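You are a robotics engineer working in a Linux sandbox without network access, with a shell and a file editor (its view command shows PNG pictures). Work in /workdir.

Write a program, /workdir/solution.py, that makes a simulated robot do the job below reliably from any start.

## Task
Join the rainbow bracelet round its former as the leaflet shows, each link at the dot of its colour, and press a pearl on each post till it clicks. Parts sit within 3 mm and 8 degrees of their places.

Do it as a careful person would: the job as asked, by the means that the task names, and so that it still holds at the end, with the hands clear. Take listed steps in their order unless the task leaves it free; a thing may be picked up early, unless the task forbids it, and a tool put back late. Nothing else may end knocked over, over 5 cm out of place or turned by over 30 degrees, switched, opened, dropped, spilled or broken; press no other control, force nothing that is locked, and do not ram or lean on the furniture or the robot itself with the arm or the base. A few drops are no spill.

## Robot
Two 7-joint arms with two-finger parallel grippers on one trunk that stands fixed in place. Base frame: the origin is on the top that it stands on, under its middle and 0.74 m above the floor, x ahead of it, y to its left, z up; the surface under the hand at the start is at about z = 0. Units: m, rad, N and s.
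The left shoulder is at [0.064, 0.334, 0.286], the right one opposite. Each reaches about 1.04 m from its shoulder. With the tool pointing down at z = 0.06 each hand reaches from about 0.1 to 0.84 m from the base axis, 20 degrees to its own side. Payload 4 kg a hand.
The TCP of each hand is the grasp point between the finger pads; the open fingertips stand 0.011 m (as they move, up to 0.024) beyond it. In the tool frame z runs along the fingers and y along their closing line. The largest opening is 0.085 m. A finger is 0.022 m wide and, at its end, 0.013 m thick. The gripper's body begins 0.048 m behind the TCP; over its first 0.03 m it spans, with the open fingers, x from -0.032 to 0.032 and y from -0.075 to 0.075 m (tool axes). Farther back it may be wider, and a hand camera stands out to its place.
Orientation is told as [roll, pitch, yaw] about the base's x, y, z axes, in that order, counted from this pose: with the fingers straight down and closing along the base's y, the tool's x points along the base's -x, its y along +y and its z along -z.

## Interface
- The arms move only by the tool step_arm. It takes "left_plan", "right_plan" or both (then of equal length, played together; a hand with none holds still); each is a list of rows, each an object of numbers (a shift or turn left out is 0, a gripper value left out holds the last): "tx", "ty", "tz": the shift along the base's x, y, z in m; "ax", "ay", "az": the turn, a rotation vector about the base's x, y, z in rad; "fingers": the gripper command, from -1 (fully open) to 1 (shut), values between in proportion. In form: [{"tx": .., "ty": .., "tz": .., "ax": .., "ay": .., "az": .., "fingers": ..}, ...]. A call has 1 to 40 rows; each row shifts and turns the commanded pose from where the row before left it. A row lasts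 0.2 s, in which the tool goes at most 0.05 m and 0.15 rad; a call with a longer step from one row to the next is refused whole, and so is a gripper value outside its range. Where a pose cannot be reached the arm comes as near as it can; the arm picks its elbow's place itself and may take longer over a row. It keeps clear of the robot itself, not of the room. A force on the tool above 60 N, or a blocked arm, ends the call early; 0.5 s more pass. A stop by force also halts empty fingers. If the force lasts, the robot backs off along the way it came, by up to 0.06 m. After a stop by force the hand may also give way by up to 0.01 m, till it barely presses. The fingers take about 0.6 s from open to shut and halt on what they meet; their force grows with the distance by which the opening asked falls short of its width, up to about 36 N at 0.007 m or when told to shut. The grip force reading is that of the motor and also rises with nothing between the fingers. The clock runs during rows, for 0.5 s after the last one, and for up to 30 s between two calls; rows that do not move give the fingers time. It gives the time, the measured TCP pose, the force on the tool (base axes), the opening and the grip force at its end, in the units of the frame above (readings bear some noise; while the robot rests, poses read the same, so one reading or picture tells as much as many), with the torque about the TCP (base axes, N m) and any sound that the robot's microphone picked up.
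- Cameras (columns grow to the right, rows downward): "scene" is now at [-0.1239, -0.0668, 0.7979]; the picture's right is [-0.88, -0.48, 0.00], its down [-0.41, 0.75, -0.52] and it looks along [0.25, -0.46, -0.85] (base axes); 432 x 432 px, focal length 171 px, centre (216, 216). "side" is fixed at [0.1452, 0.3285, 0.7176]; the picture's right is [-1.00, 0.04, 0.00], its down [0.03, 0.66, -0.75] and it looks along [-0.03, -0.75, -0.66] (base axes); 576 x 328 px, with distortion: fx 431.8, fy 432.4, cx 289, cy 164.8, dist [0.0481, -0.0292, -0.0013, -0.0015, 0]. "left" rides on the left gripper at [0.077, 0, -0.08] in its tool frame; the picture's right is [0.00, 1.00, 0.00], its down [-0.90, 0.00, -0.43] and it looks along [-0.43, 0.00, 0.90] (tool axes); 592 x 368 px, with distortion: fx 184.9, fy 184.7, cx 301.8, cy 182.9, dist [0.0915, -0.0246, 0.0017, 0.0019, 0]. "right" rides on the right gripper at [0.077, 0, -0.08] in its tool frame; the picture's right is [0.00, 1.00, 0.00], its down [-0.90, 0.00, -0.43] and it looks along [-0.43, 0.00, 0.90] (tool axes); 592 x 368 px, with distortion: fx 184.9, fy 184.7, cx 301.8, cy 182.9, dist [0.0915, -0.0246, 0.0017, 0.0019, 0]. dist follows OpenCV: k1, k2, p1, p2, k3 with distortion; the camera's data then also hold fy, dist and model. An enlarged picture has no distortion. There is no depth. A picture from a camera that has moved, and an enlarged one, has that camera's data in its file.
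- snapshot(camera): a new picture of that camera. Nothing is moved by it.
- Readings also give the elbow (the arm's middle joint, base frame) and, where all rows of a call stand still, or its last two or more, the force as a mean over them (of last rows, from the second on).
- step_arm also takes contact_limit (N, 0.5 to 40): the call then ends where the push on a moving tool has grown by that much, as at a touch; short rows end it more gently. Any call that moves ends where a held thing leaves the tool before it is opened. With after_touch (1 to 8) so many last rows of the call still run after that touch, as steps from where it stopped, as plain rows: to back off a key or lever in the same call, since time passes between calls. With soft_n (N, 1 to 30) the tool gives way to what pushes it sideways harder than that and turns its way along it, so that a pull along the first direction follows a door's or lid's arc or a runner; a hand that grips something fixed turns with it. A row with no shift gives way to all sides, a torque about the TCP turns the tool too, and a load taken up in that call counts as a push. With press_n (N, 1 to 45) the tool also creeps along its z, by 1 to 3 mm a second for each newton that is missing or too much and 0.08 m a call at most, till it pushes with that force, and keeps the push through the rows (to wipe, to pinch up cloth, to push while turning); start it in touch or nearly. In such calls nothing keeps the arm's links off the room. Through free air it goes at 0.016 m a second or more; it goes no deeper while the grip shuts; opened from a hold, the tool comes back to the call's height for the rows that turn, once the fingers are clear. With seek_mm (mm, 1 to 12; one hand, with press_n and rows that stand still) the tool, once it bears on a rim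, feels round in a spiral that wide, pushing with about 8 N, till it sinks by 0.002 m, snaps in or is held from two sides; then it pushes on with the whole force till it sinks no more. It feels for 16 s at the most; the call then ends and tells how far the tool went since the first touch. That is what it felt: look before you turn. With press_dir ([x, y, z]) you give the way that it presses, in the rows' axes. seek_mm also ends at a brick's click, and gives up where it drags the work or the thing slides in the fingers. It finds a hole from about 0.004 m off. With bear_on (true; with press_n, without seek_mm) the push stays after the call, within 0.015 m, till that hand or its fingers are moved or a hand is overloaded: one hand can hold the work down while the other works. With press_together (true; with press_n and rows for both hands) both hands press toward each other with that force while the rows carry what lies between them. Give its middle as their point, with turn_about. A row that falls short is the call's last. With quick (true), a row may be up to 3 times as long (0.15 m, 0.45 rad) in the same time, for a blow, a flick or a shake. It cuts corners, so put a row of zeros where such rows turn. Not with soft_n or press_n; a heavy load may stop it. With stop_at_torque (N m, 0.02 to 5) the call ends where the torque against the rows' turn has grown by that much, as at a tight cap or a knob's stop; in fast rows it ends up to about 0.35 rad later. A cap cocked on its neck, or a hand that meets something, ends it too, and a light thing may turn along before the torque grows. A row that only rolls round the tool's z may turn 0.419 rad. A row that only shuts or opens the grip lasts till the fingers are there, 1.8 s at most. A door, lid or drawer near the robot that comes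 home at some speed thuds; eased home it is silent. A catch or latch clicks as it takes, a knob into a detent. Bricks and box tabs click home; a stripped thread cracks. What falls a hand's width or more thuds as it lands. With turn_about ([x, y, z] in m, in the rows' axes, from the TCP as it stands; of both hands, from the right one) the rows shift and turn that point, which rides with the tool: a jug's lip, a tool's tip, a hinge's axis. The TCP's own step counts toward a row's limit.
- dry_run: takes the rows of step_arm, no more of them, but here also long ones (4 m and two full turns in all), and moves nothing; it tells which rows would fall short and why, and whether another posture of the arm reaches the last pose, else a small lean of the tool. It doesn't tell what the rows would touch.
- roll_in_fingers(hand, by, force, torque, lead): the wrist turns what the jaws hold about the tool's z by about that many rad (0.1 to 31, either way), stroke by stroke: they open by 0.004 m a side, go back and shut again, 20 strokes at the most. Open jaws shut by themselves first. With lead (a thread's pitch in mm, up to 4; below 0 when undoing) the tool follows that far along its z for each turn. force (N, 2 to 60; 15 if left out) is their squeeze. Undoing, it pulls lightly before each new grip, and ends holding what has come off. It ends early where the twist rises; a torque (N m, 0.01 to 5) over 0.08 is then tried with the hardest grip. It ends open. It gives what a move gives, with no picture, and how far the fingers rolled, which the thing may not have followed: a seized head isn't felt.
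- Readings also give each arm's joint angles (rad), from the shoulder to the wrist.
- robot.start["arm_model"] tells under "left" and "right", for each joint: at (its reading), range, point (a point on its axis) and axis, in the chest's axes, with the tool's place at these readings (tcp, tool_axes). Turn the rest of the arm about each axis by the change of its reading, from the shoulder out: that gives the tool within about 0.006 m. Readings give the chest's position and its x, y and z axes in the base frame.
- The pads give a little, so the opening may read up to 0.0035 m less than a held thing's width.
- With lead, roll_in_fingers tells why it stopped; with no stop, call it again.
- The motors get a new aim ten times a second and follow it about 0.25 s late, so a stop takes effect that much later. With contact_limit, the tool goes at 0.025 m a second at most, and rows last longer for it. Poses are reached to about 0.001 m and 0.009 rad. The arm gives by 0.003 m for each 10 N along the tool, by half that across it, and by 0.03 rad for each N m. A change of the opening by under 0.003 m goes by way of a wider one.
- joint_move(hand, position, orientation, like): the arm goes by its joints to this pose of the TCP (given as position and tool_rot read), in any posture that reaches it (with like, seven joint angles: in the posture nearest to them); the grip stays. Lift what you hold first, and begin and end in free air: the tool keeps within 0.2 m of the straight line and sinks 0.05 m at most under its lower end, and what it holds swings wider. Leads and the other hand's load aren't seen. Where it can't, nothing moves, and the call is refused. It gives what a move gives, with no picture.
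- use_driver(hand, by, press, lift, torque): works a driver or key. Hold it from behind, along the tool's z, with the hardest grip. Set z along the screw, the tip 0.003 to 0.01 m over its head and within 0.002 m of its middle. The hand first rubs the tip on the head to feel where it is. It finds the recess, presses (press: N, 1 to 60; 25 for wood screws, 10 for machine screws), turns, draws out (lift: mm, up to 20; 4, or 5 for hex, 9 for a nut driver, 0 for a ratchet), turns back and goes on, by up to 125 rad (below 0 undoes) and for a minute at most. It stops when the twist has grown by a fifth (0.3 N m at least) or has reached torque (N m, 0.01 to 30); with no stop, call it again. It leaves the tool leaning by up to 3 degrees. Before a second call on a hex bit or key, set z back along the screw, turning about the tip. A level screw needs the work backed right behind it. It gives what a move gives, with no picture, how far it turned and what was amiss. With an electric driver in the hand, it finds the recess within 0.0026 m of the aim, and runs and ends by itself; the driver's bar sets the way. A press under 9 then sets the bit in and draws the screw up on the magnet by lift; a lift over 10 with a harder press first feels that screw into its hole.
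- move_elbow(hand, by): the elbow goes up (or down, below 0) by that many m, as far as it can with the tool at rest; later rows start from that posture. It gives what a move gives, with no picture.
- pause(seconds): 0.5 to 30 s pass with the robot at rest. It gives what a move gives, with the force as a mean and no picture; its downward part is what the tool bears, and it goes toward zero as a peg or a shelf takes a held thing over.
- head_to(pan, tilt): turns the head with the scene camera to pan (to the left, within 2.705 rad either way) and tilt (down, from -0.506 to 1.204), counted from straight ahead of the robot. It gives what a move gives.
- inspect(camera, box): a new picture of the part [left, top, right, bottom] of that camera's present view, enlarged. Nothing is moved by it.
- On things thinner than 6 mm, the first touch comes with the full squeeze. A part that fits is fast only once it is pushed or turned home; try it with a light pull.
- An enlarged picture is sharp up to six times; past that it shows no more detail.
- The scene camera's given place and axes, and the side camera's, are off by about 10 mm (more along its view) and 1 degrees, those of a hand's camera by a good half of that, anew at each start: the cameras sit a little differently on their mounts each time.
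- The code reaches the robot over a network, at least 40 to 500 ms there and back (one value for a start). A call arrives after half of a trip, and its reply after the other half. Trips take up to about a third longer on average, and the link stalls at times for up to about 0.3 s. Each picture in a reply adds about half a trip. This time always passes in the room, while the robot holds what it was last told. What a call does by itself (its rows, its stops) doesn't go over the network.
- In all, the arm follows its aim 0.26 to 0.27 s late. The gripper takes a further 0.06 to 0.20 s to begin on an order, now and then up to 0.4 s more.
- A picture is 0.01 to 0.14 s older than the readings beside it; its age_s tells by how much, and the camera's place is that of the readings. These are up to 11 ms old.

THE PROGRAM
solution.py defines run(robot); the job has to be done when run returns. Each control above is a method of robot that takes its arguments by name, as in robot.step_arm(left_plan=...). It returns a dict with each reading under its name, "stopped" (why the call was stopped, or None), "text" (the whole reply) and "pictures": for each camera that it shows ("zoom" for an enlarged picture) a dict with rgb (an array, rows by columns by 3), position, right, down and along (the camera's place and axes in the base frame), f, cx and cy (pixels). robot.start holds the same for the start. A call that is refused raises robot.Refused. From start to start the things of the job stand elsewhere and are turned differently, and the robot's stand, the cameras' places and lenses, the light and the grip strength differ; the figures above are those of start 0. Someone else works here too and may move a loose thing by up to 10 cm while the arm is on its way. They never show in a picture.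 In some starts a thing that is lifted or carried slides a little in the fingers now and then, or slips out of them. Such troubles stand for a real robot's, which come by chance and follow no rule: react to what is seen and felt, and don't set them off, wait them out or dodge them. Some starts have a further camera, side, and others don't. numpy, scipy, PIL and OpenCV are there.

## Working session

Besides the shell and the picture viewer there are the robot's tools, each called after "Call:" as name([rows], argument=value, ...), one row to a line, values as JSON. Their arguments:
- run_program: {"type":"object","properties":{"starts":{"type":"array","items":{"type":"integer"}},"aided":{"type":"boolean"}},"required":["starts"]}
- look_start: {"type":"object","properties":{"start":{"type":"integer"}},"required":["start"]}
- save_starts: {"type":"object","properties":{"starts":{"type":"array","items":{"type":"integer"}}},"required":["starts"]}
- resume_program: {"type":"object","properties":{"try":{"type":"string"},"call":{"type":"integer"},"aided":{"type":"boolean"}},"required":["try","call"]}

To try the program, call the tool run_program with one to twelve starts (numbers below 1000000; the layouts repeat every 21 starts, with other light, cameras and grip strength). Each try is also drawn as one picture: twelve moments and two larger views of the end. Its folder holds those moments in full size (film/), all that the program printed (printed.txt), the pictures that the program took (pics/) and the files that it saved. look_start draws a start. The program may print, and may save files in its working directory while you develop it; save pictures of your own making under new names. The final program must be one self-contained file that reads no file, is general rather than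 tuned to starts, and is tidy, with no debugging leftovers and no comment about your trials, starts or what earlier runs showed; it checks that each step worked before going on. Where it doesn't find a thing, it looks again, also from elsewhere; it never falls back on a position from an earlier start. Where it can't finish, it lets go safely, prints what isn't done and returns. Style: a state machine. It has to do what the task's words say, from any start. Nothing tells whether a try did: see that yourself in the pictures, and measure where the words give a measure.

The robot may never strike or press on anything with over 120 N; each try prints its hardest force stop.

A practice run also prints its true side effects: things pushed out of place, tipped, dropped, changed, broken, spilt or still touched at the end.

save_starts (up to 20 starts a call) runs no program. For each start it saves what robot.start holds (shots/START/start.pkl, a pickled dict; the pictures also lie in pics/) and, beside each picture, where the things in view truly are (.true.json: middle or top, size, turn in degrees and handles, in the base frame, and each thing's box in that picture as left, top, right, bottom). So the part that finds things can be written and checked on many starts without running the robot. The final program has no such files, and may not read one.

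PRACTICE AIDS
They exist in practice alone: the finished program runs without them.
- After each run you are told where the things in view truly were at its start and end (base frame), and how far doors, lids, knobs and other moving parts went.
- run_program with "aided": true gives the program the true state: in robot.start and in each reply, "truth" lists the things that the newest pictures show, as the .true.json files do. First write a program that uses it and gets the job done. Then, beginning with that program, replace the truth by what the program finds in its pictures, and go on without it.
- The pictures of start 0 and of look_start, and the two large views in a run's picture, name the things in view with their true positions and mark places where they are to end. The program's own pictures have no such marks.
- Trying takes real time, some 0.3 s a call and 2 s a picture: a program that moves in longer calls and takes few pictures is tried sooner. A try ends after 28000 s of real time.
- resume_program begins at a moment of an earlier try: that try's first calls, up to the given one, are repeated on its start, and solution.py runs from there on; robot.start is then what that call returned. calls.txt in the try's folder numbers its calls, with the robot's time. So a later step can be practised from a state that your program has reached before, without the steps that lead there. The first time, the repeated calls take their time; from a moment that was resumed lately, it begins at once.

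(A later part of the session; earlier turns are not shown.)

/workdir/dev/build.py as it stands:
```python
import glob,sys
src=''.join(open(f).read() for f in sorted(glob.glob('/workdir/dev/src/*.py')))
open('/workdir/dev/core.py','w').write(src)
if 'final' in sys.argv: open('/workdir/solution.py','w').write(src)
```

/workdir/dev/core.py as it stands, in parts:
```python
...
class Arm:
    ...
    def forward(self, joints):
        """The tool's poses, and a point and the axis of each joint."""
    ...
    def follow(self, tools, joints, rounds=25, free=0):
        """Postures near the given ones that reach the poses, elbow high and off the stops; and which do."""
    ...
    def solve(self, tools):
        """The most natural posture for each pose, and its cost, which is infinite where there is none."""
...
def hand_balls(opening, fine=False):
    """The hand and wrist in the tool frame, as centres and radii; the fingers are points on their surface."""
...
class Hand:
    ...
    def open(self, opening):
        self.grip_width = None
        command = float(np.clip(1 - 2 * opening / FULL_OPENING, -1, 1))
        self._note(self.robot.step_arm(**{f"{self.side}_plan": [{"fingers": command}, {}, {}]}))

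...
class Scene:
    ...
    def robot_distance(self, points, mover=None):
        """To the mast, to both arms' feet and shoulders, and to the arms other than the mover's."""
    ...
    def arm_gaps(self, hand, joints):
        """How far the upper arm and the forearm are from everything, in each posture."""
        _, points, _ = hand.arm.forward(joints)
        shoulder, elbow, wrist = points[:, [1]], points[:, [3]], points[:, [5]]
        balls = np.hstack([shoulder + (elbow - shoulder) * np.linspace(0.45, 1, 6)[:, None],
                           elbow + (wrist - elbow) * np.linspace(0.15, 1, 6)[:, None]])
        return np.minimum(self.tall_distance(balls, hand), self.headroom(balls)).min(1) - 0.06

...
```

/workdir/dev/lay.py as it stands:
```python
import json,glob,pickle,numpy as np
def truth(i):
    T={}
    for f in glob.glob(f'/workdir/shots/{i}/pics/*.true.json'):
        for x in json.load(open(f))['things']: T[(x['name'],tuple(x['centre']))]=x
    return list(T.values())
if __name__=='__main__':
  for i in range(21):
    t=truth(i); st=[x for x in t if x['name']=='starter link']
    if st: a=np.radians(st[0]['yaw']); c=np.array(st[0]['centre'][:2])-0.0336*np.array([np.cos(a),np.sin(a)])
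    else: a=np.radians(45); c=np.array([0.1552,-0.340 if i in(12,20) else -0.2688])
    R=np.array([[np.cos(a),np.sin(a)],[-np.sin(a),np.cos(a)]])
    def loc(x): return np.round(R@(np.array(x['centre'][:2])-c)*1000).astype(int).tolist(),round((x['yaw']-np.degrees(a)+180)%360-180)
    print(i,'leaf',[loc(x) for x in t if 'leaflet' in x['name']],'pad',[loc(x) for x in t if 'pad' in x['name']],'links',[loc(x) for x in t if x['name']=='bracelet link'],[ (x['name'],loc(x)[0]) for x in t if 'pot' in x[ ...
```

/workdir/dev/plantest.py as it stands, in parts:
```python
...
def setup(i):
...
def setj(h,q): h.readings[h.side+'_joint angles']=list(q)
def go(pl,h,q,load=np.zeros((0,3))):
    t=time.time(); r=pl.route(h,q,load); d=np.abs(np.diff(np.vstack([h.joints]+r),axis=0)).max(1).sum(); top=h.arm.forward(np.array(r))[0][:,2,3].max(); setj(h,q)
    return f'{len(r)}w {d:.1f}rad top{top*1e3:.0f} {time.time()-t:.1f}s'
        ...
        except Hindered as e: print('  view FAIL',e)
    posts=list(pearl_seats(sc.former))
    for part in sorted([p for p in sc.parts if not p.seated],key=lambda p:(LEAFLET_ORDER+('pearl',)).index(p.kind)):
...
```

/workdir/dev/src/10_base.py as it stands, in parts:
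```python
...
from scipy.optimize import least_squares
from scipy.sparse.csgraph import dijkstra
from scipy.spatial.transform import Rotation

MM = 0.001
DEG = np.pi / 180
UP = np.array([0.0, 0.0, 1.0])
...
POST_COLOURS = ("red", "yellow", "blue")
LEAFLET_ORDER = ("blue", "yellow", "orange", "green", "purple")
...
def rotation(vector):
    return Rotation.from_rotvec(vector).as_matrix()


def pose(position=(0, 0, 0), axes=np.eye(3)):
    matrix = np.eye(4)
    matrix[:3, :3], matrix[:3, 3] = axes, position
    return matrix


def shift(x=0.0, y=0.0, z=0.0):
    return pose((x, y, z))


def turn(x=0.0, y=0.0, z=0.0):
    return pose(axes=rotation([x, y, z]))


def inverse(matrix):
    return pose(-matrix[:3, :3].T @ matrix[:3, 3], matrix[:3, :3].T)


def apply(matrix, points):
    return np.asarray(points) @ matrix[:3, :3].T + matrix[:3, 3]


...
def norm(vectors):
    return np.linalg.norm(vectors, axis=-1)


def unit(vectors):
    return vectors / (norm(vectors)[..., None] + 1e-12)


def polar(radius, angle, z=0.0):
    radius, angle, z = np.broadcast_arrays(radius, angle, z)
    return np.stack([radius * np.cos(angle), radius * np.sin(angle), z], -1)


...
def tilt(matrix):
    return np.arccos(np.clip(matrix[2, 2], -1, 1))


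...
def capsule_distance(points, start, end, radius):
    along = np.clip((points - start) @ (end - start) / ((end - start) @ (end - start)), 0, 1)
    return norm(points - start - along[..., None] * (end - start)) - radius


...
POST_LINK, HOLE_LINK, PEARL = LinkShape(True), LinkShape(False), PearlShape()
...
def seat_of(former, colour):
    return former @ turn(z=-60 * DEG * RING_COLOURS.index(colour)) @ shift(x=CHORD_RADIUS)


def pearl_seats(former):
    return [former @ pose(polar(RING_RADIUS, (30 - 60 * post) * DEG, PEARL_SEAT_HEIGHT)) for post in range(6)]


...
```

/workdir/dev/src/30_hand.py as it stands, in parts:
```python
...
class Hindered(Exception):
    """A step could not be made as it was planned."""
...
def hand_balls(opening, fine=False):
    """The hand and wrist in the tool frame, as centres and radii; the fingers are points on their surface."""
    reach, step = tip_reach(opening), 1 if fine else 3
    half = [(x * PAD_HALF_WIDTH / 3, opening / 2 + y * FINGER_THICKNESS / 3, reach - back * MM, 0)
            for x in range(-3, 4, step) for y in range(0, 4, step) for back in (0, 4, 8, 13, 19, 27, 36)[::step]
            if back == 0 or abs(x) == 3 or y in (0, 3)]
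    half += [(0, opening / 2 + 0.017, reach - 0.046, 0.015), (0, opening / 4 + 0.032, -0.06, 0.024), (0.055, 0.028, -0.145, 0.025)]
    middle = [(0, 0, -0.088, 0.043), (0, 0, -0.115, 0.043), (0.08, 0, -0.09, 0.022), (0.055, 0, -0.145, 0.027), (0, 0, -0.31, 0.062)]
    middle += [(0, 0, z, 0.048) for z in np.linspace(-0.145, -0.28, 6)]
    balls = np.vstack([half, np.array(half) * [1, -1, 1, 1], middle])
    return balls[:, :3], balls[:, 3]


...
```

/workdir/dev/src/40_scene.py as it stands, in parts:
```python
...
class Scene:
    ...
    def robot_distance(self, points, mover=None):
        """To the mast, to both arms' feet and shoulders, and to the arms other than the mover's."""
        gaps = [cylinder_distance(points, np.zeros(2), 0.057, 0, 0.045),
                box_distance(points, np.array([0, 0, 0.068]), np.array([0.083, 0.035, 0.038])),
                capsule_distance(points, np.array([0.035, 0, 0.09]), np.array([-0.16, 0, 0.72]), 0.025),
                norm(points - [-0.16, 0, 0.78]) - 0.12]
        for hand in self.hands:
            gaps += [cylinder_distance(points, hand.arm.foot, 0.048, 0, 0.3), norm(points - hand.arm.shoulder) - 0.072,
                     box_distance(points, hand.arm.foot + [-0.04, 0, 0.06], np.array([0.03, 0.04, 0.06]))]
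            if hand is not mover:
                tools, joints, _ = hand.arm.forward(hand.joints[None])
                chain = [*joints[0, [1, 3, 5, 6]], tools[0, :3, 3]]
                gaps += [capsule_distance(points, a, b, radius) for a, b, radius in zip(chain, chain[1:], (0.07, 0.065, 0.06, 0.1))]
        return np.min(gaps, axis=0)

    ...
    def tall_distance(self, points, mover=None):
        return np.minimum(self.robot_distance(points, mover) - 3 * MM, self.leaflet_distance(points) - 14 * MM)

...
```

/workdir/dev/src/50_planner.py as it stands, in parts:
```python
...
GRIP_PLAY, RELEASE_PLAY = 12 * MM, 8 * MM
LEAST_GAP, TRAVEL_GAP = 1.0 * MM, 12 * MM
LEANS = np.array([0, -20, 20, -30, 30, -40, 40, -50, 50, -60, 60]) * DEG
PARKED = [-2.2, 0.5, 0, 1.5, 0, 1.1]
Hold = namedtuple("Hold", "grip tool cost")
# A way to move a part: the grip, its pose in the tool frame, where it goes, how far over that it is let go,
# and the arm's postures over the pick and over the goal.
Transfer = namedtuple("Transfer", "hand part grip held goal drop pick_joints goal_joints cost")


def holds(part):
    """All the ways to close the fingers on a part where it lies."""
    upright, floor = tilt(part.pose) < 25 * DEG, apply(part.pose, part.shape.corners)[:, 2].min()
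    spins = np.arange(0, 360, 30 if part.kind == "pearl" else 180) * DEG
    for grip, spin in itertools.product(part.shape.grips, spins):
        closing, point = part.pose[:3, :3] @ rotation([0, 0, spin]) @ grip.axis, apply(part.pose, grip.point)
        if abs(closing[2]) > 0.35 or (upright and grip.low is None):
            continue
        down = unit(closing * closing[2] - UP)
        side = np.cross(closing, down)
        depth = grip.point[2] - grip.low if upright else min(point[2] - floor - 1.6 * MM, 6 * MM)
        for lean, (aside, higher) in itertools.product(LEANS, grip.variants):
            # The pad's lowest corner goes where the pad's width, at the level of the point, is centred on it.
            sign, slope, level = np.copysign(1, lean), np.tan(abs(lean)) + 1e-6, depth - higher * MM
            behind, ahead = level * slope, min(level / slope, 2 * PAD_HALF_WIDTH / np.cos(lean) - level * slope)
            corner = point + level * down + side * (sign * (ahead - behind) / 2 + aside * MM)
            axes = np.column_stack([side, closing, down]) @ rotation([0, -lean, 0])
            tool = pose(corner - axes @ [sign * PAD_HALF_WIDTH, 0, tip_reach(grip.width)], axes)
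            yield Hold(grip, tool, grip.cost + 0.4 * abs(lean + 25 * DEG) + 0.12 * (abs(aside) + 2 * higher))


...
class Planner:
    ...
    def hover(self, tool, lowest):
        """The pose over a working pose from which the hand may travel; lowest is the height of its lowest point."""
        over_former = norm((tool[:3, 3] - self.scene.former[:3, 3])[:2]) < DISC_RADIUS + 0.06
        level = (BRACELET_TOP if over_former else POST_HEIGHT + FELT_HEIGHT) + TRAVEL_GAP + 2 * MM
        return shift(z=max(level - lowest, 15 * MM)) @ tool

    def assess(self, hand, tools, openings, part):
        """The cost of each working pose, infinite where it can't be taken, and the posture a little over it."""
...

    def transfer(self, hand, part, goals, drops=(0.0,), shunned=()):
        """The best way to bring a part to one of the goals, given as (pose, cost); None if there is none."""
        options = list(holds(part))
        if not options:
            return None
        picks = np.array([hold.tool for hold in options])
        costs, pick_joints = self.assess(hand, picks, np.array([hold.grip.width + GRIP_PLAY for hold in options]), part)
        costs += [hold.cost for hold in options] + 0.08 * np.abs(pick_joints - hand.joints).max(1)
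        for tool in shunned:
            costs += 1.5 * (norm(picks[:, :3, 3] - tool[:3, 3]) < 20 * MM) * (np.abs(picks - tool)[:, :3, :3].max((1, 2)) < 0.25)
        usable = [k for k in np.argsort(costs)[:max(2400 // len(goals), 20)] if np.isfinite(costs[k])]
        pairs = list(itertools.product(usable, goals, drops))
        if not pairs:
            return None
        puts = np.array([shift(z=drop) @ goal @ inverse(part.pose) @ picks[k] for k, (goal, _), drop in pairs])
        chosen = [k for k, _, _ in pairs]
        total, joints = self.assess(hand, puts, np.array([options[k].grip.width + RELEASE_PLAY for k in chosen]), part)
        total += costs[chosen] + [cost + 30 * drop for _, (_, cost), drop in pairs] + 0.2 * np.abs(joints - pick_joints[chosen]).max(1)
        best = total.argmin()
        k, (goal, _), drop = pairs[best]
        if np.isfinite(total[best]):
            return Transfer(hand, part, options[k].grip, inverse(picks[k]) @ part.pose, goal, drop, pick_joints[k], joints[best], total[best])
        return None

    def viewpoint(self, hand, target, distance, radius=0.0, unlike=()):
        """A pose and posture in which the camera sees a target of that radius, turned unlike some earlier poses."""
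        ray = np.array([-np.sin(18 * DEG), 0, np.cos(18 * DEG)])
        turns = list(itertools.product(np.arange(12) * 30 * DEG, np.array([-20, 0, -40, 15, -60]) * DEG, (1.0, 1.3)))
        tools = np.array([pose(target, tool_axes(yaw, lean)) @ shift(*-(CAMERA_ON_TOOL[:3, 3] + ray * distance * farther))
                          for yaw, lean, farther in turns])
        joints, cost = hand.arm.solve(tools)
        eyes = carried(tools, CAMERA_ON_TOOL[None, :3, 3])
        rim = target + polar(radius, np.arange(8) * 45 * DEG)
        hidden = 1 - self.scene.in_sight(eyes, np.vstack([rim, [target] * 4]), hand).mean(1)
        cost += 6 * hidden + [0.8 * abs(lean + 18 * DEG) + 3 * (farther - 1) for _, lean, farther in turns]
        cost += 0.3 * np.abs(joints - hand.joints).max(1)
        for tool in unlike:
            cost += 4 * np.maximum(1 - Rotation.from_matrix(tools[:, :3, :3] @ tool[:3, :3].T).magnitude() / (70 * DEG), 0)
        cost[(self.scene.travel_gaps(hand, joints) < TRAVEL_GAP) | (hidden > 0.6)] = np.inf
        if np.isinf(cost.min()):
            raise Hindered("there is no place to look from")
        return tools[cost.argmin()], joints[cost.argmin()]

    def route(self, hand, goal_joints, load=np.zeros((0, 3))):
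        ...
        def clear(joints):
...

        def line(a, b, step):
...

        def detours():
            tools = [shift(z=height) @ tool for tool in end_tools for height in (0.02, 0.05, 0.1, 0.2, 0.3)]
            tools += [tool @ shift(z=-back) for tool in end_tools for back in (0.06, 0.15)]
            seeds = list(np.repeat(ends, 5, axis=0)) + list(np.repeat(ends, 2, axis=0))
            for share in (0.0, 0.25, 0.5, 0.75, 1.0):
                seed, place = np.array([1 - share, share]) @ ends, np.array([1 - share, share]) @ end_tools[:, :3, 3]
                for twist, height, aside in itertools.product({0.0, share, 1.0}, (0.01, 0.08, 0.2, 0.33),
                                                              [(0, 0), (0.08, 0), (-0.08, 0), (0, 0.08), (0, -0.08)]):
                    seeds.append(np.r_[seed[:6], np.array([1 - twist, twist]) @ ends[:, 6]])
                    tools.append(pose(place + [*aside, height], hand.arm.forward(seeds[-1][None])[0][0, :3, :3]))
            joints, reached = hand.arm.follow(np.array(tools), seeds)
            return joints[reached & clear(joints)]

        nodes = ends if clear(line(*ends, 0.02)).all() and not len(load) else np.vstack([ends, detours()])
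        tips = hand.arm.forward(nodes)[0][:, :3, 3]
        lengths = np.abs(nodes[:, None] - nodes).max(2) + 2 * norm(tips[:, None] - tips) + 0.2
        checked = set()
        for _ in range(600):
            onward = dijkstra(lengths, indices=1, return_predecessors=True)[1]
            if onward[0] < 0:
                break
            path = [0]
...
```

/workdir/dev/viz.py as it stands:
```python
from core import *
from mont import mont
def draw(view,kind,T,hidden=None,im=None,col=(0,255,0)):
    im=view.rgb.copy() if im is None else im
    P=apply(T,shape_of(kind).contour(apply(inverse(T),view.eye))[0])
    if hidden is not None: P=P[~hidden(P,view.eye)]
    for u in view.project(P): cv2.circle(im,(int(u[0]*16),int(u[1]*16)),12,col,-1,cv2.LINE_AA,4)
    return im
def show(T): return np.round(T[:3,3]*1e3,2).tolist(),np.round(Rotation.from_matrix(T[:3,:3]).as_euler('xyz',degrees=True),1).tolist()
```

```bash
cd /workdir/dev && cat > ko.py <<'E'
import re
from plantest import *
out,qr=pickle.load(open('/workdir/runs/018_start12/data.pkl','rb'))
sc,hands,rd=setup(12); w,hp=hands; setj(hp,qr)
rows=[]
for op,P0,P1,t in out:
    if 'row 1:' in t: continue
    m=re.search(r'row 2: ([^;]*); short by ([\d.]+) m',t)
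    if not m: print(t[:150]); continue
    why,s=m.group(1),float(m.group(2))
    T=P0.copy(); T[:3,3]=P1[:3,3]+unit(P0[:3,3]-P1[:3,3])*s
    cen,rad=hand_balls(round(op,3)); g=sc.robot_distance(apply(T,cen),w)-rad; q,c=w.arm.solve(T[None]); 
    rows.append((g.min(),f"op{op*1e3:.0f} mast{int(P1[1,3]==0)} z{T[2,3]:.2f} lean{np.degrees(np.arctan2(-T[2,0],-T[2,2])):4.0f} dist{s*1e3:4.0f} gap{g.min()*1e3:5.0f} ball{np.round(cen[g.argmin()]*1e3).astype(int)} arm{sc.arm_gaps(w,q)[0]*1e3:4.0f} {why[14:]}"))
print(len(rows))
for g,s in sorted(rows)[::-1][:45]: print(s)
print('...')
for g,s in sorted(rows)[::-1][45::5]: print(s)
E
python3 ko.py
```

```text
238
op55 mast0 z0.04 lean  12 dist  94 gap   21 ball[  0   0 -88] arm  34 meet the robot's body
op22 mast0 z0.04 lean  11 dist  96 gap   19 ball[   0    0 -226] arm  27 meet the robot's body
op55 mast0 z0.04 lean  21 dist  78 gap   18 ball[  0   0 -88] arm  57 meet the robot's body
op22 mast0 z0.04 lean  12 dist  90 gap   18 ball[  0   0 -88] arm  32 meet the robot's body
op22 mast0 z0.04 lean  10 dist  99 gap   18 ball[   0    0 -226] arm  25 meet the robot's body
op55 mast0 z0.08 lean  14 dist  90 gap   17 ball[   0    0 -172] arm  55 meet the robot's body
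op55 mast0 z0.04 lean -55 dist 115 gap   15 ball[  0  44 -26] arm  43 meet the robot's body
op22 mast0 z0.08 lean  12 dist  90 gap   14 ball[   0    0 -172] arm  50 meet the robot's body
op22 mast0 z0.08 lean  38 dist  95 gap   13 ball[  0 -28 -22] arm  57 meet the robot's body
op22 mast1 z0.08 lean -29 dist 162 gap   13 ball[   0    0 -310] arm -72 meet the robot's body
op55 mast0 z0.04 lean -51 dist 149 gap   12 ball[  0  46 -60] arm  10 meet the robot's body
op55 mast0 z0.04 lean -38 dist 122 gap   12 ball[  0  46 -60] arm  57 meet the robot's body
op22 mast0 z0.04 lean  31 dist 131 gap   12 ball[  0  38 -60] arm  15 meet the robot's body
op22 mast0 z0.08 lean  11 dist  91 gap   11 ball[   0    0 -172] arm  46 meet the robot's body
op55 mast0 z0.04 lean -32 dist 143 gap   11 ball[   0    0 -310] arm  10 meet the robot's body
op55 mast0 z0.04 lean  29 dist 115 gap   10 ball[  0  46 -60] arm  57 meet the robot's body
op55 mast0 z0.08 lean  24 dist 105 gap   10 ball[  0  44 -26] arm  57 meet the robot's body
op22 mast0 z0.08 lean  39 dist  99 gap   10 ball[  0 -38 -60] arm  57 meet the robot's body
op22 mast0 z0.08 lean  23 dist  82 gap   10 ball[-11  24  24] arm  57 meet the robot's body
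op55 mast0 z0.08 lean  28 dist  77 gap   10 ball[-11  28  20] arm  57 meet the robot's body
op55 mast0 z0.08 lean  44 dist 143 gap   10 ball[  0 -46 -60] arm  43 meet the robot's body
op22 mast0 z0.08 lean  38 dist  91 gap   10 ball[-11 -24  24] arm  57 meet the robot's body
op22 mast0 z0.08 lean  42 dist  86 gap   10 ball[-11 -24  24] arm  57 meet the robot's body
op22 mast0 z0.04 lean  23 dist  99 gap   10 ball[  0 -38 -60] arm  54 meet the robot's body
op22 mast0 z0.08 lean -46 dist 154 gap    9 ball[   0    0 -226] arm -44 meet the robot's body
op55 mast0 z0.04 lean   0 dist 133 gap    9 ball[  55   28 -145] arm  12 meet the robot's body
op55 mast0 z0.08 lean -44 dist 123 gap    9 ball[  0  46 -60] arm  24 meet the robot's body
op22 mast0 z0.08 lean  11 dist  96 gap    8 ball[   0    0 -199] arm  42 meet the robot's body
op55 mast0 z0.08 lean  21 dist  97 gap    8 ball[-11 -40  20] arm  57 meet the robot's body
op55 mast0 z0.04 lean  28 dist  98 gap    8 ball[-11 -40  20] arm  57 meet the robot's body
op22 mast0 z0.08 lean  29 dist  97 gap    8 ball[  0  38 -60] arm  57 meet the robot's body
op55 mast0 z0.08 lean  12 dist  96 gap    8 ball[   0    0 -199] arm  42 meet the robot's body
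op55 mast0 z0.08 lean  12 dist 112 gap    8 ball[  0  46 -60] arm  43 meet the robot's body
op22 mast0 z0.08 lean  23 dist  80 gap    8 ball[-11 -24  24] arm  57 meet the robot's body
op22 mast0 z0.04 lean -52 dist 179 gap    8 ball[   0    0 -172] arm -23 meet the robot's body
op55 mast0 z0.08 lean -21 dist 118 gap    8 ball[  0  46 -60] arm  57 meet the robot's body
op22 mast0 z0.08 lean -35 dist  88 gap    7 ball[11 24 24] arm  57 meet the robot's body
op55 mast0 z0.08 lean  31 dist  80 gap    7 ball[-11 -28  20] arm  57 meet the robot's body
op55 mast0 z0.04 lean  16 dist  95 gap    7 ball[-11 -40  20] arm  36 meet the robot's body
op55 mast0 z0.04 lean  38 dist  79 gap    7 ball[-11 -28  20] arm  57 meet the robot's body
op22 mast0 z0.04 lean -50 dist 149 gap    7 ball[   0    0 -172] arm -51 meet the robot's body
op55 mast0 z0.04 lean  25 dist  69 gap    7 ball[-11 -28  20] arm  57 meet the robot's body
op22 mast0 z0.04 lean  27 dist 123 gap    7 ball[  0  38 -60] arm  18 meet the robot's body
op55 mast0 z0.08 lean -28 dist 125 gap    7 ball[  0  46 -60] arm  57 meet the robot's body
op55 mast0 z0.08 lean -22 dist 135 gap    7 ball[   0    0 -199] arm   2 meet the other arm
...
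op55 mast0 z0.04 lean  19 dist 125 gap    7 ball[  0 -46 -60] arm  26 meet the robot's body
op22 mast0 z0.04 lean  23 dist  79 gap    6 ball[-11  24  24] arm  57 meet the robot's body
op55 mast0 z0.04 lean   6 dist 123 gap    6 ball[  0  46 -60] arm   7 meet the robot's body
op22 mast0 z0.08 lean  25 dist  95 gap    5 ball[  0  38 -60] arm  57 meet the robot's body
op55 mast0 z0.08 lean  -6 dist 121 gap    5 ball[  0  46 -60] arm  29 meet the robot's body
op22 mast0 z0.04 lean  24 dist  78 gap    5 ball[-11 -24  24] arm  57 meet the robot's body
op55 mast0 z0.08 lean  36 dist  97 gap    4 ball[-11 -40  20] arm  57 meet the robot's body
op55 mast0 z0.08 lean -51 dist 114 gap    4 ball[  0  46 -60] arm -76 meet the robot's body
op55 mast0 z0.04 lean  28 dist 123 gap    3 ball[  0  46 -60] arm  26 meet the robot's body
op55 mast0 z0.08 lean   5 dist 128 gap    3 ball[   0    0 -199] arm  19 meet the robot's body
op55 mast0 z0.08 lean -17 dist 122 gap    2 ball[  0  46 -60] arm   5 meet the other arm
op22 mast0 z0.04 lean -24 dist 107 gap    2 ball[  0  38 -60] arm  34 meet the robot's body
op22 mast0 z0.04 lean  38 dist  83 gap    2 ball[-11  24  24] arm  57 meet the robot's body
op22 mast0 z0.08 lean  23 dist 112 gap    1 ball[  0  38 -60] arm  38 meet the robot's body
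op55 mast0 z0.04 lean -11 dist 159 gap    1 ball[   0    0 -310] arm   0 meet the other arm
op22 mast0 z0.08 lean   2 dist 137 gap    1 ball[  55  -28 -145] arm  23 meet the other arm
op22 mast1 z0.08 lean -33 dist 107 gap   -0 ball[  0 -38 -60] arm -75 meet the robot's body
op22 mast0 z0.04 lean -15 dist 141 gap   -1 ball[   0    0 -310] arm  -2 meet the other arm
op22 mast0 z0.04 lean -51 dist 102 gap   -1 ball[  0  38 -60] arm -76 meet the robot's body
op55 mast0 z0.08 lean -14 dist 112 gap   -2 ball[ 80   0 -90] arm  57 meet the other arm
op55 mast0 z0.08 lean -52 dist 115 gap   -2 ball[  0  46 -60] arm -72 meet the robot's body
op22 mast0 z0.08 lean   4 dist 101 gap   -3 ball[   0    0 -199] arm  24 meet the robot's body
op22 mast0 z0.04 lean  -6 dist 126 gap   -3 ball[   0    0 -253] arm  -4 meet the other arm
op55 mast0 z0.08 lean -12 dist 121 gap   -4 ball[   0    0 -199] arm  14 meet the robot's body
op55 mast0 z0.08 lean -14 dist 170 gap   -5 ball[   0    0 -310] arm  -6 meet the other arm
op22 mast0 z0.08 lean -20 dist  96 gap   -5 ball[  55   28 -145] arm  57 meet the other arm
op55 mast0 z0.08 lean  -5 dist 131 gap   -6 ball[   0    0 -226] arm   4 meet the other arm
op55 mast0 z0.08 lean  -3 dist 122 gap   -7 ball[   0    0 -199] arm   7 meet the other arm
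op22 mast0 z0.04 lean  21 dist 124 gap   -8 ball[   0    0 -253] arm  -8 meet the robot's body
op22 mast0 z0.08 lean -14 dist 107 gap   -9 ball[   0    0 -199] arm   8 meet the other arm
op22 mast0 z0.08 lean -10 dist 106 gap  -10 ball[   0    0 -199] arm   7 meet the other arm
op55 mast1 z0.04 lean  43 dist  74 gap  -12 ball[-11 -28   7] arm  57 meet the robot's body
op55 mast0 z0.04 lean  14 dist 117 gap  -13 ball[   0    0 -253] arm -12 meet the robot's body
op22 mast1 z0.08 lean  -1 dist  67 gap  -16 ball[  0 -28 -22] arm  16 meet the robot's body
op55 mast1 z0.08 lean  42 dist  87 gap  -17 ball[  0 -46 -60] arm  33 meet the robot's body
op22 mast1 z0.08 lean   5 dist  60 gap  -19 ball[  0 -28 -22] arm  34 meet the robot's body
op22 mast1 z0.08 lean  -1 dist  59 gap  -23 ball[  55  -28 -145] arm  10 meet the robot's body
op55 mast1 z0.04 lean  -9 dist  97 gap  -27 ball[  0  46 -60] arm  42 meet the robot's body
op55 mast1 z0.04 lean   4 dist  87 gap  -35 ball[  0 -44 -26] arm  49 meet the robot's body
```

```bash
cd /workdir && ls runs/018_start12/pics && python3 -c "
import cv2
a=cv2.imread('runs/018_start12/pics/'+sorted(__import__('os').listdir('runs/018_start12/pics'))[-1]); cv2.imwrite('my/a.png',cv2.resize(a,None,fx=1.5,fy=1.5))"
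```

```text
000_left.json
000_left.png
000_right.json
000_right.png
000_scene.json
000_scene.png
000_side.json
000_side.png
289_zoom.json
289_zoom.png
```

View /workdir/my/a.png

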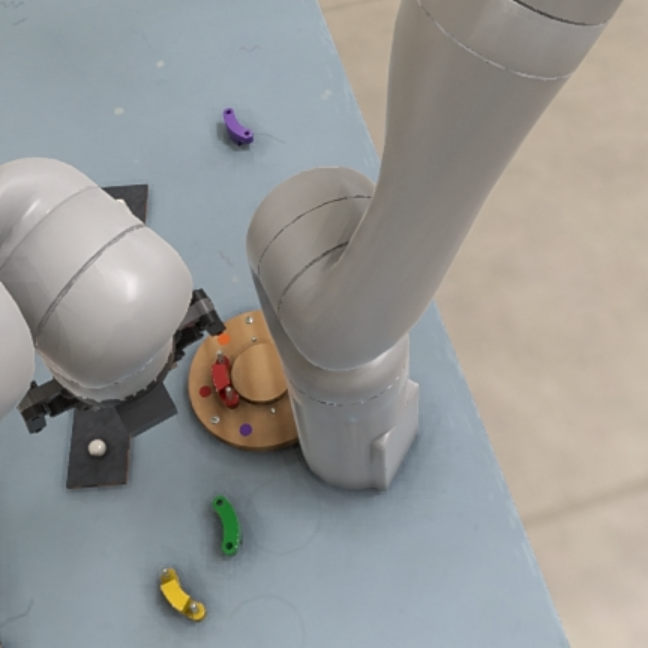

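```bash
cd /workdir && python3 - <<'E'
p='/workdir/dev/src/50_planner.py'; s=open(p).read()
a=s.index("        nodes = ends if clear(line"); 
s=s[:a]+'''        @functools.lru_cache(maxsize=None)
        def passable(a, b):
            return a == b or clear(line(nodes[a], nodes[b], 0.02)).all()

        nodes = ends
        if not passable(0, 1):
            nodes = np.vstack([ends, detours()])
        tips = hand.arm.forward(nodes)[0][:, :3, 3]
        turns, moves = np.abs(nodes[:, None] - nodes).max(2), norm(tips[:, None] - tips)
        legs = turns + 2 * moves + 0.2 * (turns > 0)
        # A load is carried low, so that it has not far to fall.
        climb = 15 * bool(len(load)) * np.maximum(tips[:, 2] - end_tools[:, 2, 3].max(), 0)
        lengths = legs[0][:, None] + legs + legs[1] + np.maximum.outer(climb, climb)
        for a, b in zip(*np.unravel_index(np.argsort(lengths, axis=None), lengths.shape)):
            if passable(0, a) and passable(b, 1) and passable(a, b):
                return [joints for m, n in ((0, a), (a, b), (b, 1)) if m != n
                        for joints in np.linspace(nodes[m], nodes[n], int(max(turns[m, n] / 1.6, moves[m, n] / 0.22)) + 2)[1:]]
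            if passable.cache_info().currsize > 2500:
                break
        raise Hindered("there is no free way")
'''
s=s.replace('''[(0, 0), (0.08, 0), (-0.08, 0), (0, 0.08), (0, -0.08)]):''','''[np.zeros(3), *polar([0.06, 0.14] * 4, np.arange(8) * 45 * DEG)]):''')
s=s.replace("pose(place + [*aside, height],","pose(place + aside + height * UP,")
a=s.index("    def transfer(self"); b=s.index("    def viewpoint(self")
s=s[:a]+'''    def grasps(self, hand, part, shunned=()):
        """The holds that the hand can take, the best first, each with its cost and posture."""
        options = list(holds(part.shape, part.pose))
        if not options:
            return []
        tools = np.array([hold.tool for hold in options])
        costs, joints = self.assess(hand, tools, np.array([hold.grip.width + GRIP_PLAY for hold in options]), part)
        costs += [hold.cost for hold in options] + 0.08 * np.abs(joints - hand.joints).max(1)
        for tool in shunned:
            costs += 1.5 * (norm(tools[:, :3, 3] - tool[:3, 3]) < 20 * MM) * (np.abs(tools - tool)[:, :3, :3].max((1, 2)) < 0.25)
        return [(options[k], costs[k], joints[k]) for k in np.argsort(costs) if np.isfinite(costs[k])]

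    def transfer(self, hand, part, grasps, goals):
        """The best way to bring a part to one of the goals with one of the grasps; None if there is none."""
        pairs = list(itertools.product(grasps[:max(1500 // max(len(goals), 1), 16)], goals))
        if not pairs:
            return None
        puts = np.array([shift(z=goal.drop) @ goal.pose @ inverse(part.pose) @ hold.tool for (hold, _, _), goal in pairs])
        total, joints = self.assess(hand, puts, np.array([hold.grip.width + RELEASE_PLAY for (hold, _, _), _ in pairs]), part)
        total += [cost + goal.cost + 0.2 * np.abs(start - end).max() for ((_, cost, start), goal), end in zip(pairs, joints)]
        best = total.argmin()
        (hold, _, pick_joints), goal = pairs[best]
        if np.isinf(total[best]):
            return None
        return Transfer(hand, part, hold.grip, inverse(hold.tool) @ part.pose, goal, pick_joints, joints[best], total[best])

    def stopovers(self, hand, part, seats, spots):
        """Goals on free spots of the table, from which the hand can bring the part to its seat with a new grip."""
        options = [(hold, seat) for seat in seats[:2] for hold in holds(part.shape, seat.pose)]
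        tools = np.array([shift(z=seat.drop) @ hold.tool for hold, seat in options])
        costs = self.assess(hand, tools, np.array([hold.grip.width + RELEASE_PLAY for hold, _ in options]), part)[0]
        costs += [hold.cost + seat.cost for hold, seat in options]
        chosen = []
        for k in np.argsort(costs):
            if np.isfinite(costs[k]) and all(np.abs(tools[k] - tools[other])[:3, :3].max() > 0.3 for other in chosen):
                chosen.append(k)
        places = [pose(spot, rotation([0, 0, yaw])) for spot in spots for yaw in np.arange(12) * 30 * DEG]
        totals = np.full(len(places), np.inf)
        for k in chosen[:3] if places else ():
            hold, seat = options[k]
            picks = np.array(places) @ inverse(seat.pose) @ hold.tool
            totals = np.minimum(totals, costs[k] + self.assess(hand, picks, np.full(len(picks), hold.grip.width + GRIP_PLAY), part)[0])
        return [Goal(places[k], 0.0, totals[k], False) for k in np.argsort(totals)[:60] if np.isfinite(totals[k])]

'''+s[b:]
s=s.replace('''# A way to move a part: the grip, its pose in the tool frame, where it goes, how far over that it is let go,
# and the arm's postures over the pick and over the goal.
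Transfer = namedtuple("Transfer", "hand part grip held goal drop pick_joints goal_joints cost")''','''# Where a part goes, how far over that it is let go, what it costs, and whether that is its seat in the bracelet.
Goal = namedtuple("Goal", "pose drop cost is_seat")
# A way to move a part: the grip, the part's pose in the tool frame, and the postures over the pick and the goal.
Transfer = namedtuple("Transfer", "hand part grip held goal pick_joints goal_joints cost")''')
s=s.replace('''def holds(part):
    """All the ways to close the fingers on a part where it lies."""
    upright, floor = tilt(part.pose) < 25 * DEG, apply(part.pose, part.shape.corners)[:, 2].min()
    spins = np.arange(0, 360, 30 if part.kind == "pearl" else 180) * DEG
    for grip, spin in itertools.product(part.shape.grips, spins):
        closing, point = part.pose[:3, :3] @ rotation([0, 0, spin]) @ grip.axis, apply(part.pose, grip.point)''','''def holds(shape, place):
    """All the ways to close the fingers on a part that lies in that pose."""
    upright, floor = tilt(place) < 25 * DEG, apply(place, shape.corners)[:, 2].min()
    for grip, spin in itertools.product(shape.grips, np.arange(0, 360, 30 if shape is PEARL else 180) * DEG):
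        closing, point = place[:3, :3] @ rotation([0, 0, spin]) @ grip.axis, apply(place, grip.point)''')
s=s.replace("LEANS = np.array([0, -20, 20, -30, 30, -40, 40, -50, 50, -60, 60]) * DEG","LEANS = np.arange(-60, 61, 10) * DEG")
open(p,'w').write(s)
p='/workdir/dev/src/10_base.py'; s=open(p).read()
s=s.replace("from scipy.sparse.csgraph import dijkstra\n",""); open(p,'w').write(s)
p='/workdir/dev/src/40_scene.py'; s=open(p).read()
s=s.replace("hand.arm.shoulder) - 0.072","hand.arm.shoulder) - 0.066").replace("(0.07, 0.065, 0.06, 0.1)","(0.062, 0.065, 0.06, 0.1)"); open(p,'w').write(s)
p='/workdir/dev/src/30_hand.py'; s=open(p).read()
s=s.replace('''    half += [(0, opening / 2 + 0.017, reach - 0.046, 0.015), (0, opening / 4 + 0.032, -0.06, 0.024), (0.055, 0.028, -0.145, 0.025)]
    middle = [(0, 0, -0.088, 0.043),''','''    half += [(0, opening / 2 + 0.017, reach - 0.046, 0.015), (0, opening / 4 + 0.032, -0.06, 0.024), (0.055, 0.028, -0.145, 0.025)]
    middle = [(0, 0, -0.088, 0.043 if fine else 0.054),''')
open(p,'w').write(s)
p='/workdir/dev/plantest.py'; s=open(p).read()
a=s.index("    posts=list(pearl_seats")
s=s[:a]+'''    posts=sorted(pearl_seats(sc.former),key=lambda S:norm(S[:3,3]-hp.arm.foot)); pearls=sorted([p for p in sc.parts if p.kind=='pearl'],key=lambda p:norm(p.middle-sc.former[:3,3]))
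    pe=np.array([p.middle for p in pearls])
    def spots(part):
        P=(sc.former[:3,3]*[1,1,0]+polar(np.array([0.12,0.17,0.22,0.28])[:,None],np.arange(24)*15*DEG,0.0003)).reshape(-1,3)
        if part.pose[2,3]<0.002: P=np.vstack([part.pose[:3,3],P])
        ok=(sc.tall_distance(P+[0,0,0.03],w)>0.05)&(P[:,0]>0.0)&(capsule_distance(P,pe[pe[:,1].argmin()],pe[pe[:,1].argmax()],0.025)>0.035)
        for o in sc.known_parts:
            if o is not part: ok&=norm(P-o.middle)>0.07
        P=P[ok]; out=[]
        for x in P[np.argsort(-np.minimum(sc.tall_distance(P+[0,0,0.15],w),0.12)+0.3*norm(P-sc.former[:3,3]))]:
            if all(norm(x-y)>0.06 for y in out): out.append(x)
        return out[:7]
    def do(tr,t):
        h=tr.hand; part=tr.part; pick=part.pose@inverse(tr.held); lean=np.degrees(np.arctan2(-pick[2,0],-pick[2,2])); rd[h.side+'_opening']=tr.grip.width+GRIP_PLAY
        if h is hp: go(pl,w,np.r_[PARKED,w.joints[6]])
        a=b=''
        try:
            H=pl.hover(pick,part.pose[2,3]+(tr.grip.low or 0)); q=h.arm.follow(H[None],tr.pick_joints[None])[0][0]; a=go(pl,h,q)
            H=pl.hover(pick,part.pose[2,3]); setj(h,h.arm.follow(H[None],tr.pick_joints[None])[0][0]); part.pose=None; rd[h.side+'_opening']=tr.grip.width
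            H=pl.hover(tr.goal.pose@inverse(tr.held),tr.goal.pose[2,3]); q=h.arm.follow(H[None],tr.goal_joints[None])[0][0]; b=go(pl,h,q,apply(tr.held,part.shape.corners[::5]))
        except Hindered as e: b='ROUTE FAIL'
        print(f'   {part.kind:7s} {h.side[0]} {"seat" if tr.goal.is_seat else "STAGE"} w{tr.grip.width*1e3:.0f} lean {lean:4.0f} drop {tr.goal.drop*1e3:.0f} cost {tr.cost:.2f} {t:.1f}s | {a} | {b}',flush=True)
        part.pose=tr.goal.pose; part.seated=tr.goal.is_seat
        if h is hp: go(pl,hp,np.r_[PARKED,hp.joints[6]])
    for kind in LEAFLET_ORDER+('pearl',)*len(pearls):
        if kind=='pearl': S=posts.pop(0); seats=[Goal(S@turn(z=a*30*DEG),0,0,True) for a in range(12)]; cands=[p for p in pearls if not p.seated]
        else: S=seat_of(sc.former,kind); seats=[Goal(S,d,30*d,True) for d in ((0,) if kind in POST_COLOURS else (0,0.0115))]; cands=[p for p in sc.parts if p.kind==kind]
        if not cands: continue
        for attempt in range(3):
            t=time.time(); tr=None
            for part in cands:
                G=pl.grasps(w,part); x=pl.transfer(w,part,G,seats)
                if x and (tr is None or x.cost<tr.cost): tr=x
                if tr and tr.cost<2.0: break
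            if tr is None or (tr.cost>3.0 and attempt==0):
                part=cands[0]; st=pl.stopovers(w,part,seats,spots(part)); x=pl.transfer(w,part,pl.grasps(w,part),st)
                if x is None and tr is None:
                    qw=w.joints; setj(w,np.r_[PARKED,0]); x=pl.transfer(hp,part,pl.grasps(hp,part),st); setj(w,qw)
                if tr: print('      direct cost',round(tr.cost,2))
                if x and (tr is None or x.cost<tr.cost): tr=x
            if tr is None: print('  ',kind,'NO PLAN',show(part.pose),len(st)); part.pose=S; part.seated=True; break
            do(tr,time.time()-t)
            if tr.goal.is_seat: break
'''
open(p,'w').write(s)
E
python3 dev/build.py; cd dev; (OMP_NUM_THREADS=1 python3 plantest.py "[1,0]" > /tmp/a.txt 2>&1 &  OMP_NUM_THREADS=1 python3 plantest.py "[12,20]" > /tmp/b.txt 2>&1; wait); cat /tmp/a.txt /tmp/b.txt
```

```text
== layout 1 left park 4w 2.2rad top287 0.0s
  view ([206.17, -239.37, 310.26], [0.0, 20.0, 30.0]) 2w 0.8rad top331 0.0s
  view ([129.44, -224.18, 100.39], [0.0, 20.0, 120.0]) 3w 2.2rad top229 0.9s
  view ([162.41, -264.64, 114.01], [0.0, -15.0, -150.0]) 2w 1.0rad top117 0.9s
  view ([155.2, -260.48, 114.01], [0.0, -15.0, -90.0]) 1w 1.0rad top114 0.0s
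  view FAIL there is no free way
   blue    l seat w14 lean   10 drop 0 cost 2.73 1.0s | 1w 1.6rad top85 0.0s | 2w 1.6rad top103 0.7s
   yellow  l seat w14 lean   10 drop 0 cost 2.36 0.7s | 3w 3.9rad top83 0.1s | 2w 2.8rad top98 1.0s
   orange  r STAGE w48 lean   50 drop 0 cost 1.70 10.5s | 3w 2.6rad top191 0.7s | 1w 0.3rad top81 0.0s
   orange  l seat w14 lean  -20 drop 0 cost 0.85 1.3s | 7w 3.5rad top433 1.4s | 1w 0.4rad top94 0.0s
   green   l seat w48 lean  -40 drop 12 cost 2.27 0.7s | 2w 1.5rad top98 0.8s | 2w 0.5rad top103 0.8s
   purple  l seat w48 lean  -40 drop 12 cost 1.71 1.1s | 2w 0.7rad top92 0.6s | 3w 1.9rad top100 3.3s
   pearl   l seat w13 lean  -40 drop 0 cost 1.43 1.6s | 2w 2.4rad top163 1.6s | 2w 0.7rad top88 0.8s
   pearl   l seat w13 lean   20 drop 0 cost 1.16 2.1s | 3w 2.7rad top132 1.2s | 2w 0.4rad top89 0.7s
   pearl   l seat w13 lean  -40 drop 0 cost 0.82 2.3s | 3w 3.5rad top157 1.2s | 2w 0.3rad top88 0.7s
   pearl   l seat w13 lean  -30 drop 0 cost 0.44 2.5s | 2w 0.2rad top91 0.6s | 2w 0.3rad top89 0.7s
   pearl   l seat w13 lean  -20 drop 0 cost 0.49 2.5s | 2w 0.6rad top91 0.7s | 2w 0.7rad top87 0.8s
   pearl   l seat w13 lean  -20 drop 0 cost 0.51 2.6s | 2w 2.4rad top91 0.7s | 1w 0.2rad top87 0.0s
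== layout 0 left park 4w 2.7rad top241 0.0s
  view ([206.17, -239.37, 310.26], [0.0, 20.0, 30.0]) 2w 0.8rad top332 0.0s
  view ([129.44, -224.18, 100.39], [0.0, 20.0, 120.0]) 3w 2.2rad top229 0.9s
  view ([162.41, -264.64, 114.01], [0.0, -15.0, -150.0]) 2w 1.0rad top117 0.9s
  view ([155.2, -260.48, 114.01], [0.0, -15.0, -90.0]) 1w 1.0rad top114 0.0s
  view FAIL there is no free way
   blue    l STAGE w41 lean   -0 drop 0 cost 1.56 8.4s | 2w 1.1rad top102 0.6s | 1w 0.7rad top84 0.0s
   blue    l seat w41 lean   20 drop 0 cost 1.77 0.8s | 3w 2.8rad top86 0.6s | 3w 2.2rad top101 1.2s
   yellow  l seat w14 lean   10 drop 0 cost 2.74 0.6s | 3w 3.1rad top107 1.2s | 4w 3.5rad top98 0.7s
   orange  r STAGE w14 lean   50 drop 0 cost 1.40 8.2s | 4w 2.4rad top173 0.6s | 2w 0.4rad top91 0.7s
   orange  l seat w14 lean  -20 drop 0 cost 0.97 1.2s | 7w 3.4rad top510 1.5s | 2w 1.0rad top96 0.7s
   green   l seat w48 lean   20 drop 12 cost 2.11 0.7s | 3w 3.2rad top93 1.0s | 3w 0.6rad top98 1.0s
   purple  l seat w48 lean  -20 drop 12 cost 1.29 1.2s | 2w 2.6rad top93 0.7s | 2w 1.1rad top98 0.9s
   pearl   l seat w13 lean  -40 drop 0 cost 1.45 1.7s | 2w 2.6rad top99 0.7s | 1w 0.8rad top87 0.0s
   pearl   l seat w13 lean   20 drop 0 cost 1.11 1.6s | 3w 2.7rad top96 0.7s | 1w 0.4rad top87 0.0s
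   pearl   l seat w13 lean  -40 drop 0 cost 0.82 1.6s | 4w 3.4rad top96 0.6s | 1w 0.2rad top87 0.0s
   pearl   l seat w13 lean  -30 drop 0 cost 0.44 2.1s | 2w 0.3rad top88 0.5s | 2w 0.4rad top87 0.6s
   pearl   l seat w13 lean  -20 drop 0 cost 0.49 2.0s | 2w 0.9rad top91 0.6s | 2w 0.4rad top89 0.6s
   pearl   l seat w13 lean  -20 drop 0 cost 0.55 2.3s | 2w 2.5rad top91 0.6s | 2w 0.3rad top89 0.7s
== layout 12 left park 4w 2.2rad top319 0.0s
  view ([184.63, -289.03, 310.26], [0.0, 20.0, 60.0]) 3w 1.3rad top313 0.8s
  view ([163.52, -340.0, 114.01], [0.0, -15.0, 180.0]) 3w 2.2rad top282 0.8s
  view ([206.72, -340.0, 100.39], [0.0, 20.0, 0.0]) 3w 3.2rad top109 0.0s
  view ([155.2, -261.46, 77.46], [-0.0, 40.0, 90.0]) 2w 2.4rad top169 1.2s
  view ([216.55, -233.74, 290.13], [0.0, -15.0, -120.0]) 2w 1.7rad top290 0.0s
   blue NO PLAN ([100.71, -432.38, 0.3], [0.0, 0.0, 83.0]) 0
   yellow  l seat w14 lean   10 drop 0 cost 2.24 1.1s | 3w 3.9rad top205 0.0s | 3w 3.3rad top98 1.7s
   orange  l STAGE w48 lean  -50 drop 0 cost 2.39 6.6s | 3w 3.2rad top156 1.1s | 1w 0.7rad top92 0.0s
   orange  l seat w14 lean  -10 drop 0 cost 1.39 1.3s | 3w 2.8rad top97 0.7s | 1w 1.4rad top93 0.0s
   green NO PLAN ([111.7, -212.3, 0.3], [0.0, 0.0, -135.0]) 0
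   purple  r STAGE w48 lean   30 drop 0 cost 1.45 11.6s | 3w 1.9rad top151 0.0s | 2w 0.6rad top93 0.7s
   purple  l seat w14 lean  -40 drop 0 cost 1.13 0.9s | 7w 3.9rad top545 7.1s | 2w 0.7rad top98 0.8s
   pearl NO PLAN ([272.0, -260.0, 5.3], [0.0, 0.0, 0.0]) 0
   pearl   l seat w13 lean  -50 drop 0 cost 1.80 2.1s | 3w 2.0rad top152 2.2s | 2w 2.3rad top159 9.7s
   pearl   l seat w13 lean  -40 drop 0 cost 0.89 2.2s | 2w 0.3rad top89 0.7s | 2w 0.5rad top88 0.8s
   pearl   l seat w13 lean  -30 drop 0 cost 0.89 2.5s | 2w 0.6rad top88 0.7s | 2w 0.3rad top89 0.7s
   pearl   l seat w13 lean  -30 drop 0 cost 0.48 2.6s | 1w 0.7rad top75 0.0s | 1w 0.4rad top87 0.0s
   pearl   l seat w13 lean  -30 drop 0 cost 0.80 2.9s | 2w 0.8rad top91 0.7s | 2w 0.9rad top92 0.8s
== layout 20 left park 4w 2.1rad top267 0.0s
  view ([184.63, -289.03, 310.26], [0.0, 20.0, 60.0]) 2w 1.4rad top332 0.0s
  view ([163.52, -340.0, 114.01], [0.0, -15.0, 180.0]) 3w 2.2rad top282 0.8s
  view ([206.72, -340.0, 100.39], [0.0, 20.0, 0.0]) 3w 3.2rad top109 0.0s
  view ([155.2, -261.46, 77.46], [-0.0, 40.0, 90.0]) 2w 2.4rad top169 1.0s
  view ([216.55, -233.74, 290.13], [0.0, -15.0, -120.0]) 2w 1.7rad top290 0.0s
   blue NO PLAN ([304.21, -387.39, 0.3], [0.0, 0.0, 95.0]) 0
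   yellow  l seat w14 lean  -20 drop 0 cost 2.03 1.0s | 2w 0.8rad top164 0.0s | 4w 3.2rad top101 1.9s
   orange  r STAGE w14 lean   30 drop 0 cost 1.40 10.8s | 3w 2.3rad top147 0.0s | 1w 0.4rad top83 0.0s
   orange  l seat w14 lean  -20 drop 0 cost 1.17 1.0s | 6w 3.5rad top275 0.9s | 2w 0.9rad top96 0.7s
   green NO PLAN ([-3.99, -219.82, 0.3], [0.0, 0.0, -115.0]) 0
   purple  r STAGE w48 lean   30 drop 0 cost 1.77 12.1s | 4w 1.4rad top164 0.0s | 2w 1.0rad top93 0.8s
   purple  l seat w14 lean  -40 drop 0 cost 1.11 0.9s | 7w 3.9rad top544 7.2s | 2w 0.7rad top98 0.6s
   pearl NO PLAN ([277.0, -231.0, 5.3], [0.0, 0.0, 0.0]) 0
   pearl   l seat w13 lean  -50 drop 0 cost 1.85 2.9s | 3w 2.1rad top152 2.3s | 2w 2.4rad top159 9.9s
   pearl   l seat w13 lean  -30 drop 0 cost 1.23 1.8s | 2w 0.4rad top90 0.7s | 2w 0.6rad top89 0.7s
   pearl   l seat w13 lean   20 drop 0 cost 0.85 2.0s | 2w 1.9rad top161 1.0s | 2w 0.8rad top89 0.7s
   pearl   l seat w13 lean  -30 drop 0 cost 0.80 2.4s | 2w 2.1rad top94 0.9s | 2w 0.5rad top89 0.7s
   pearl   l seat w13 lean  -20 drop 0 cost 0.88 2.2s | 2w 1.6rad top91 0.7s | 1w 0.3rad top87 0.0s
```

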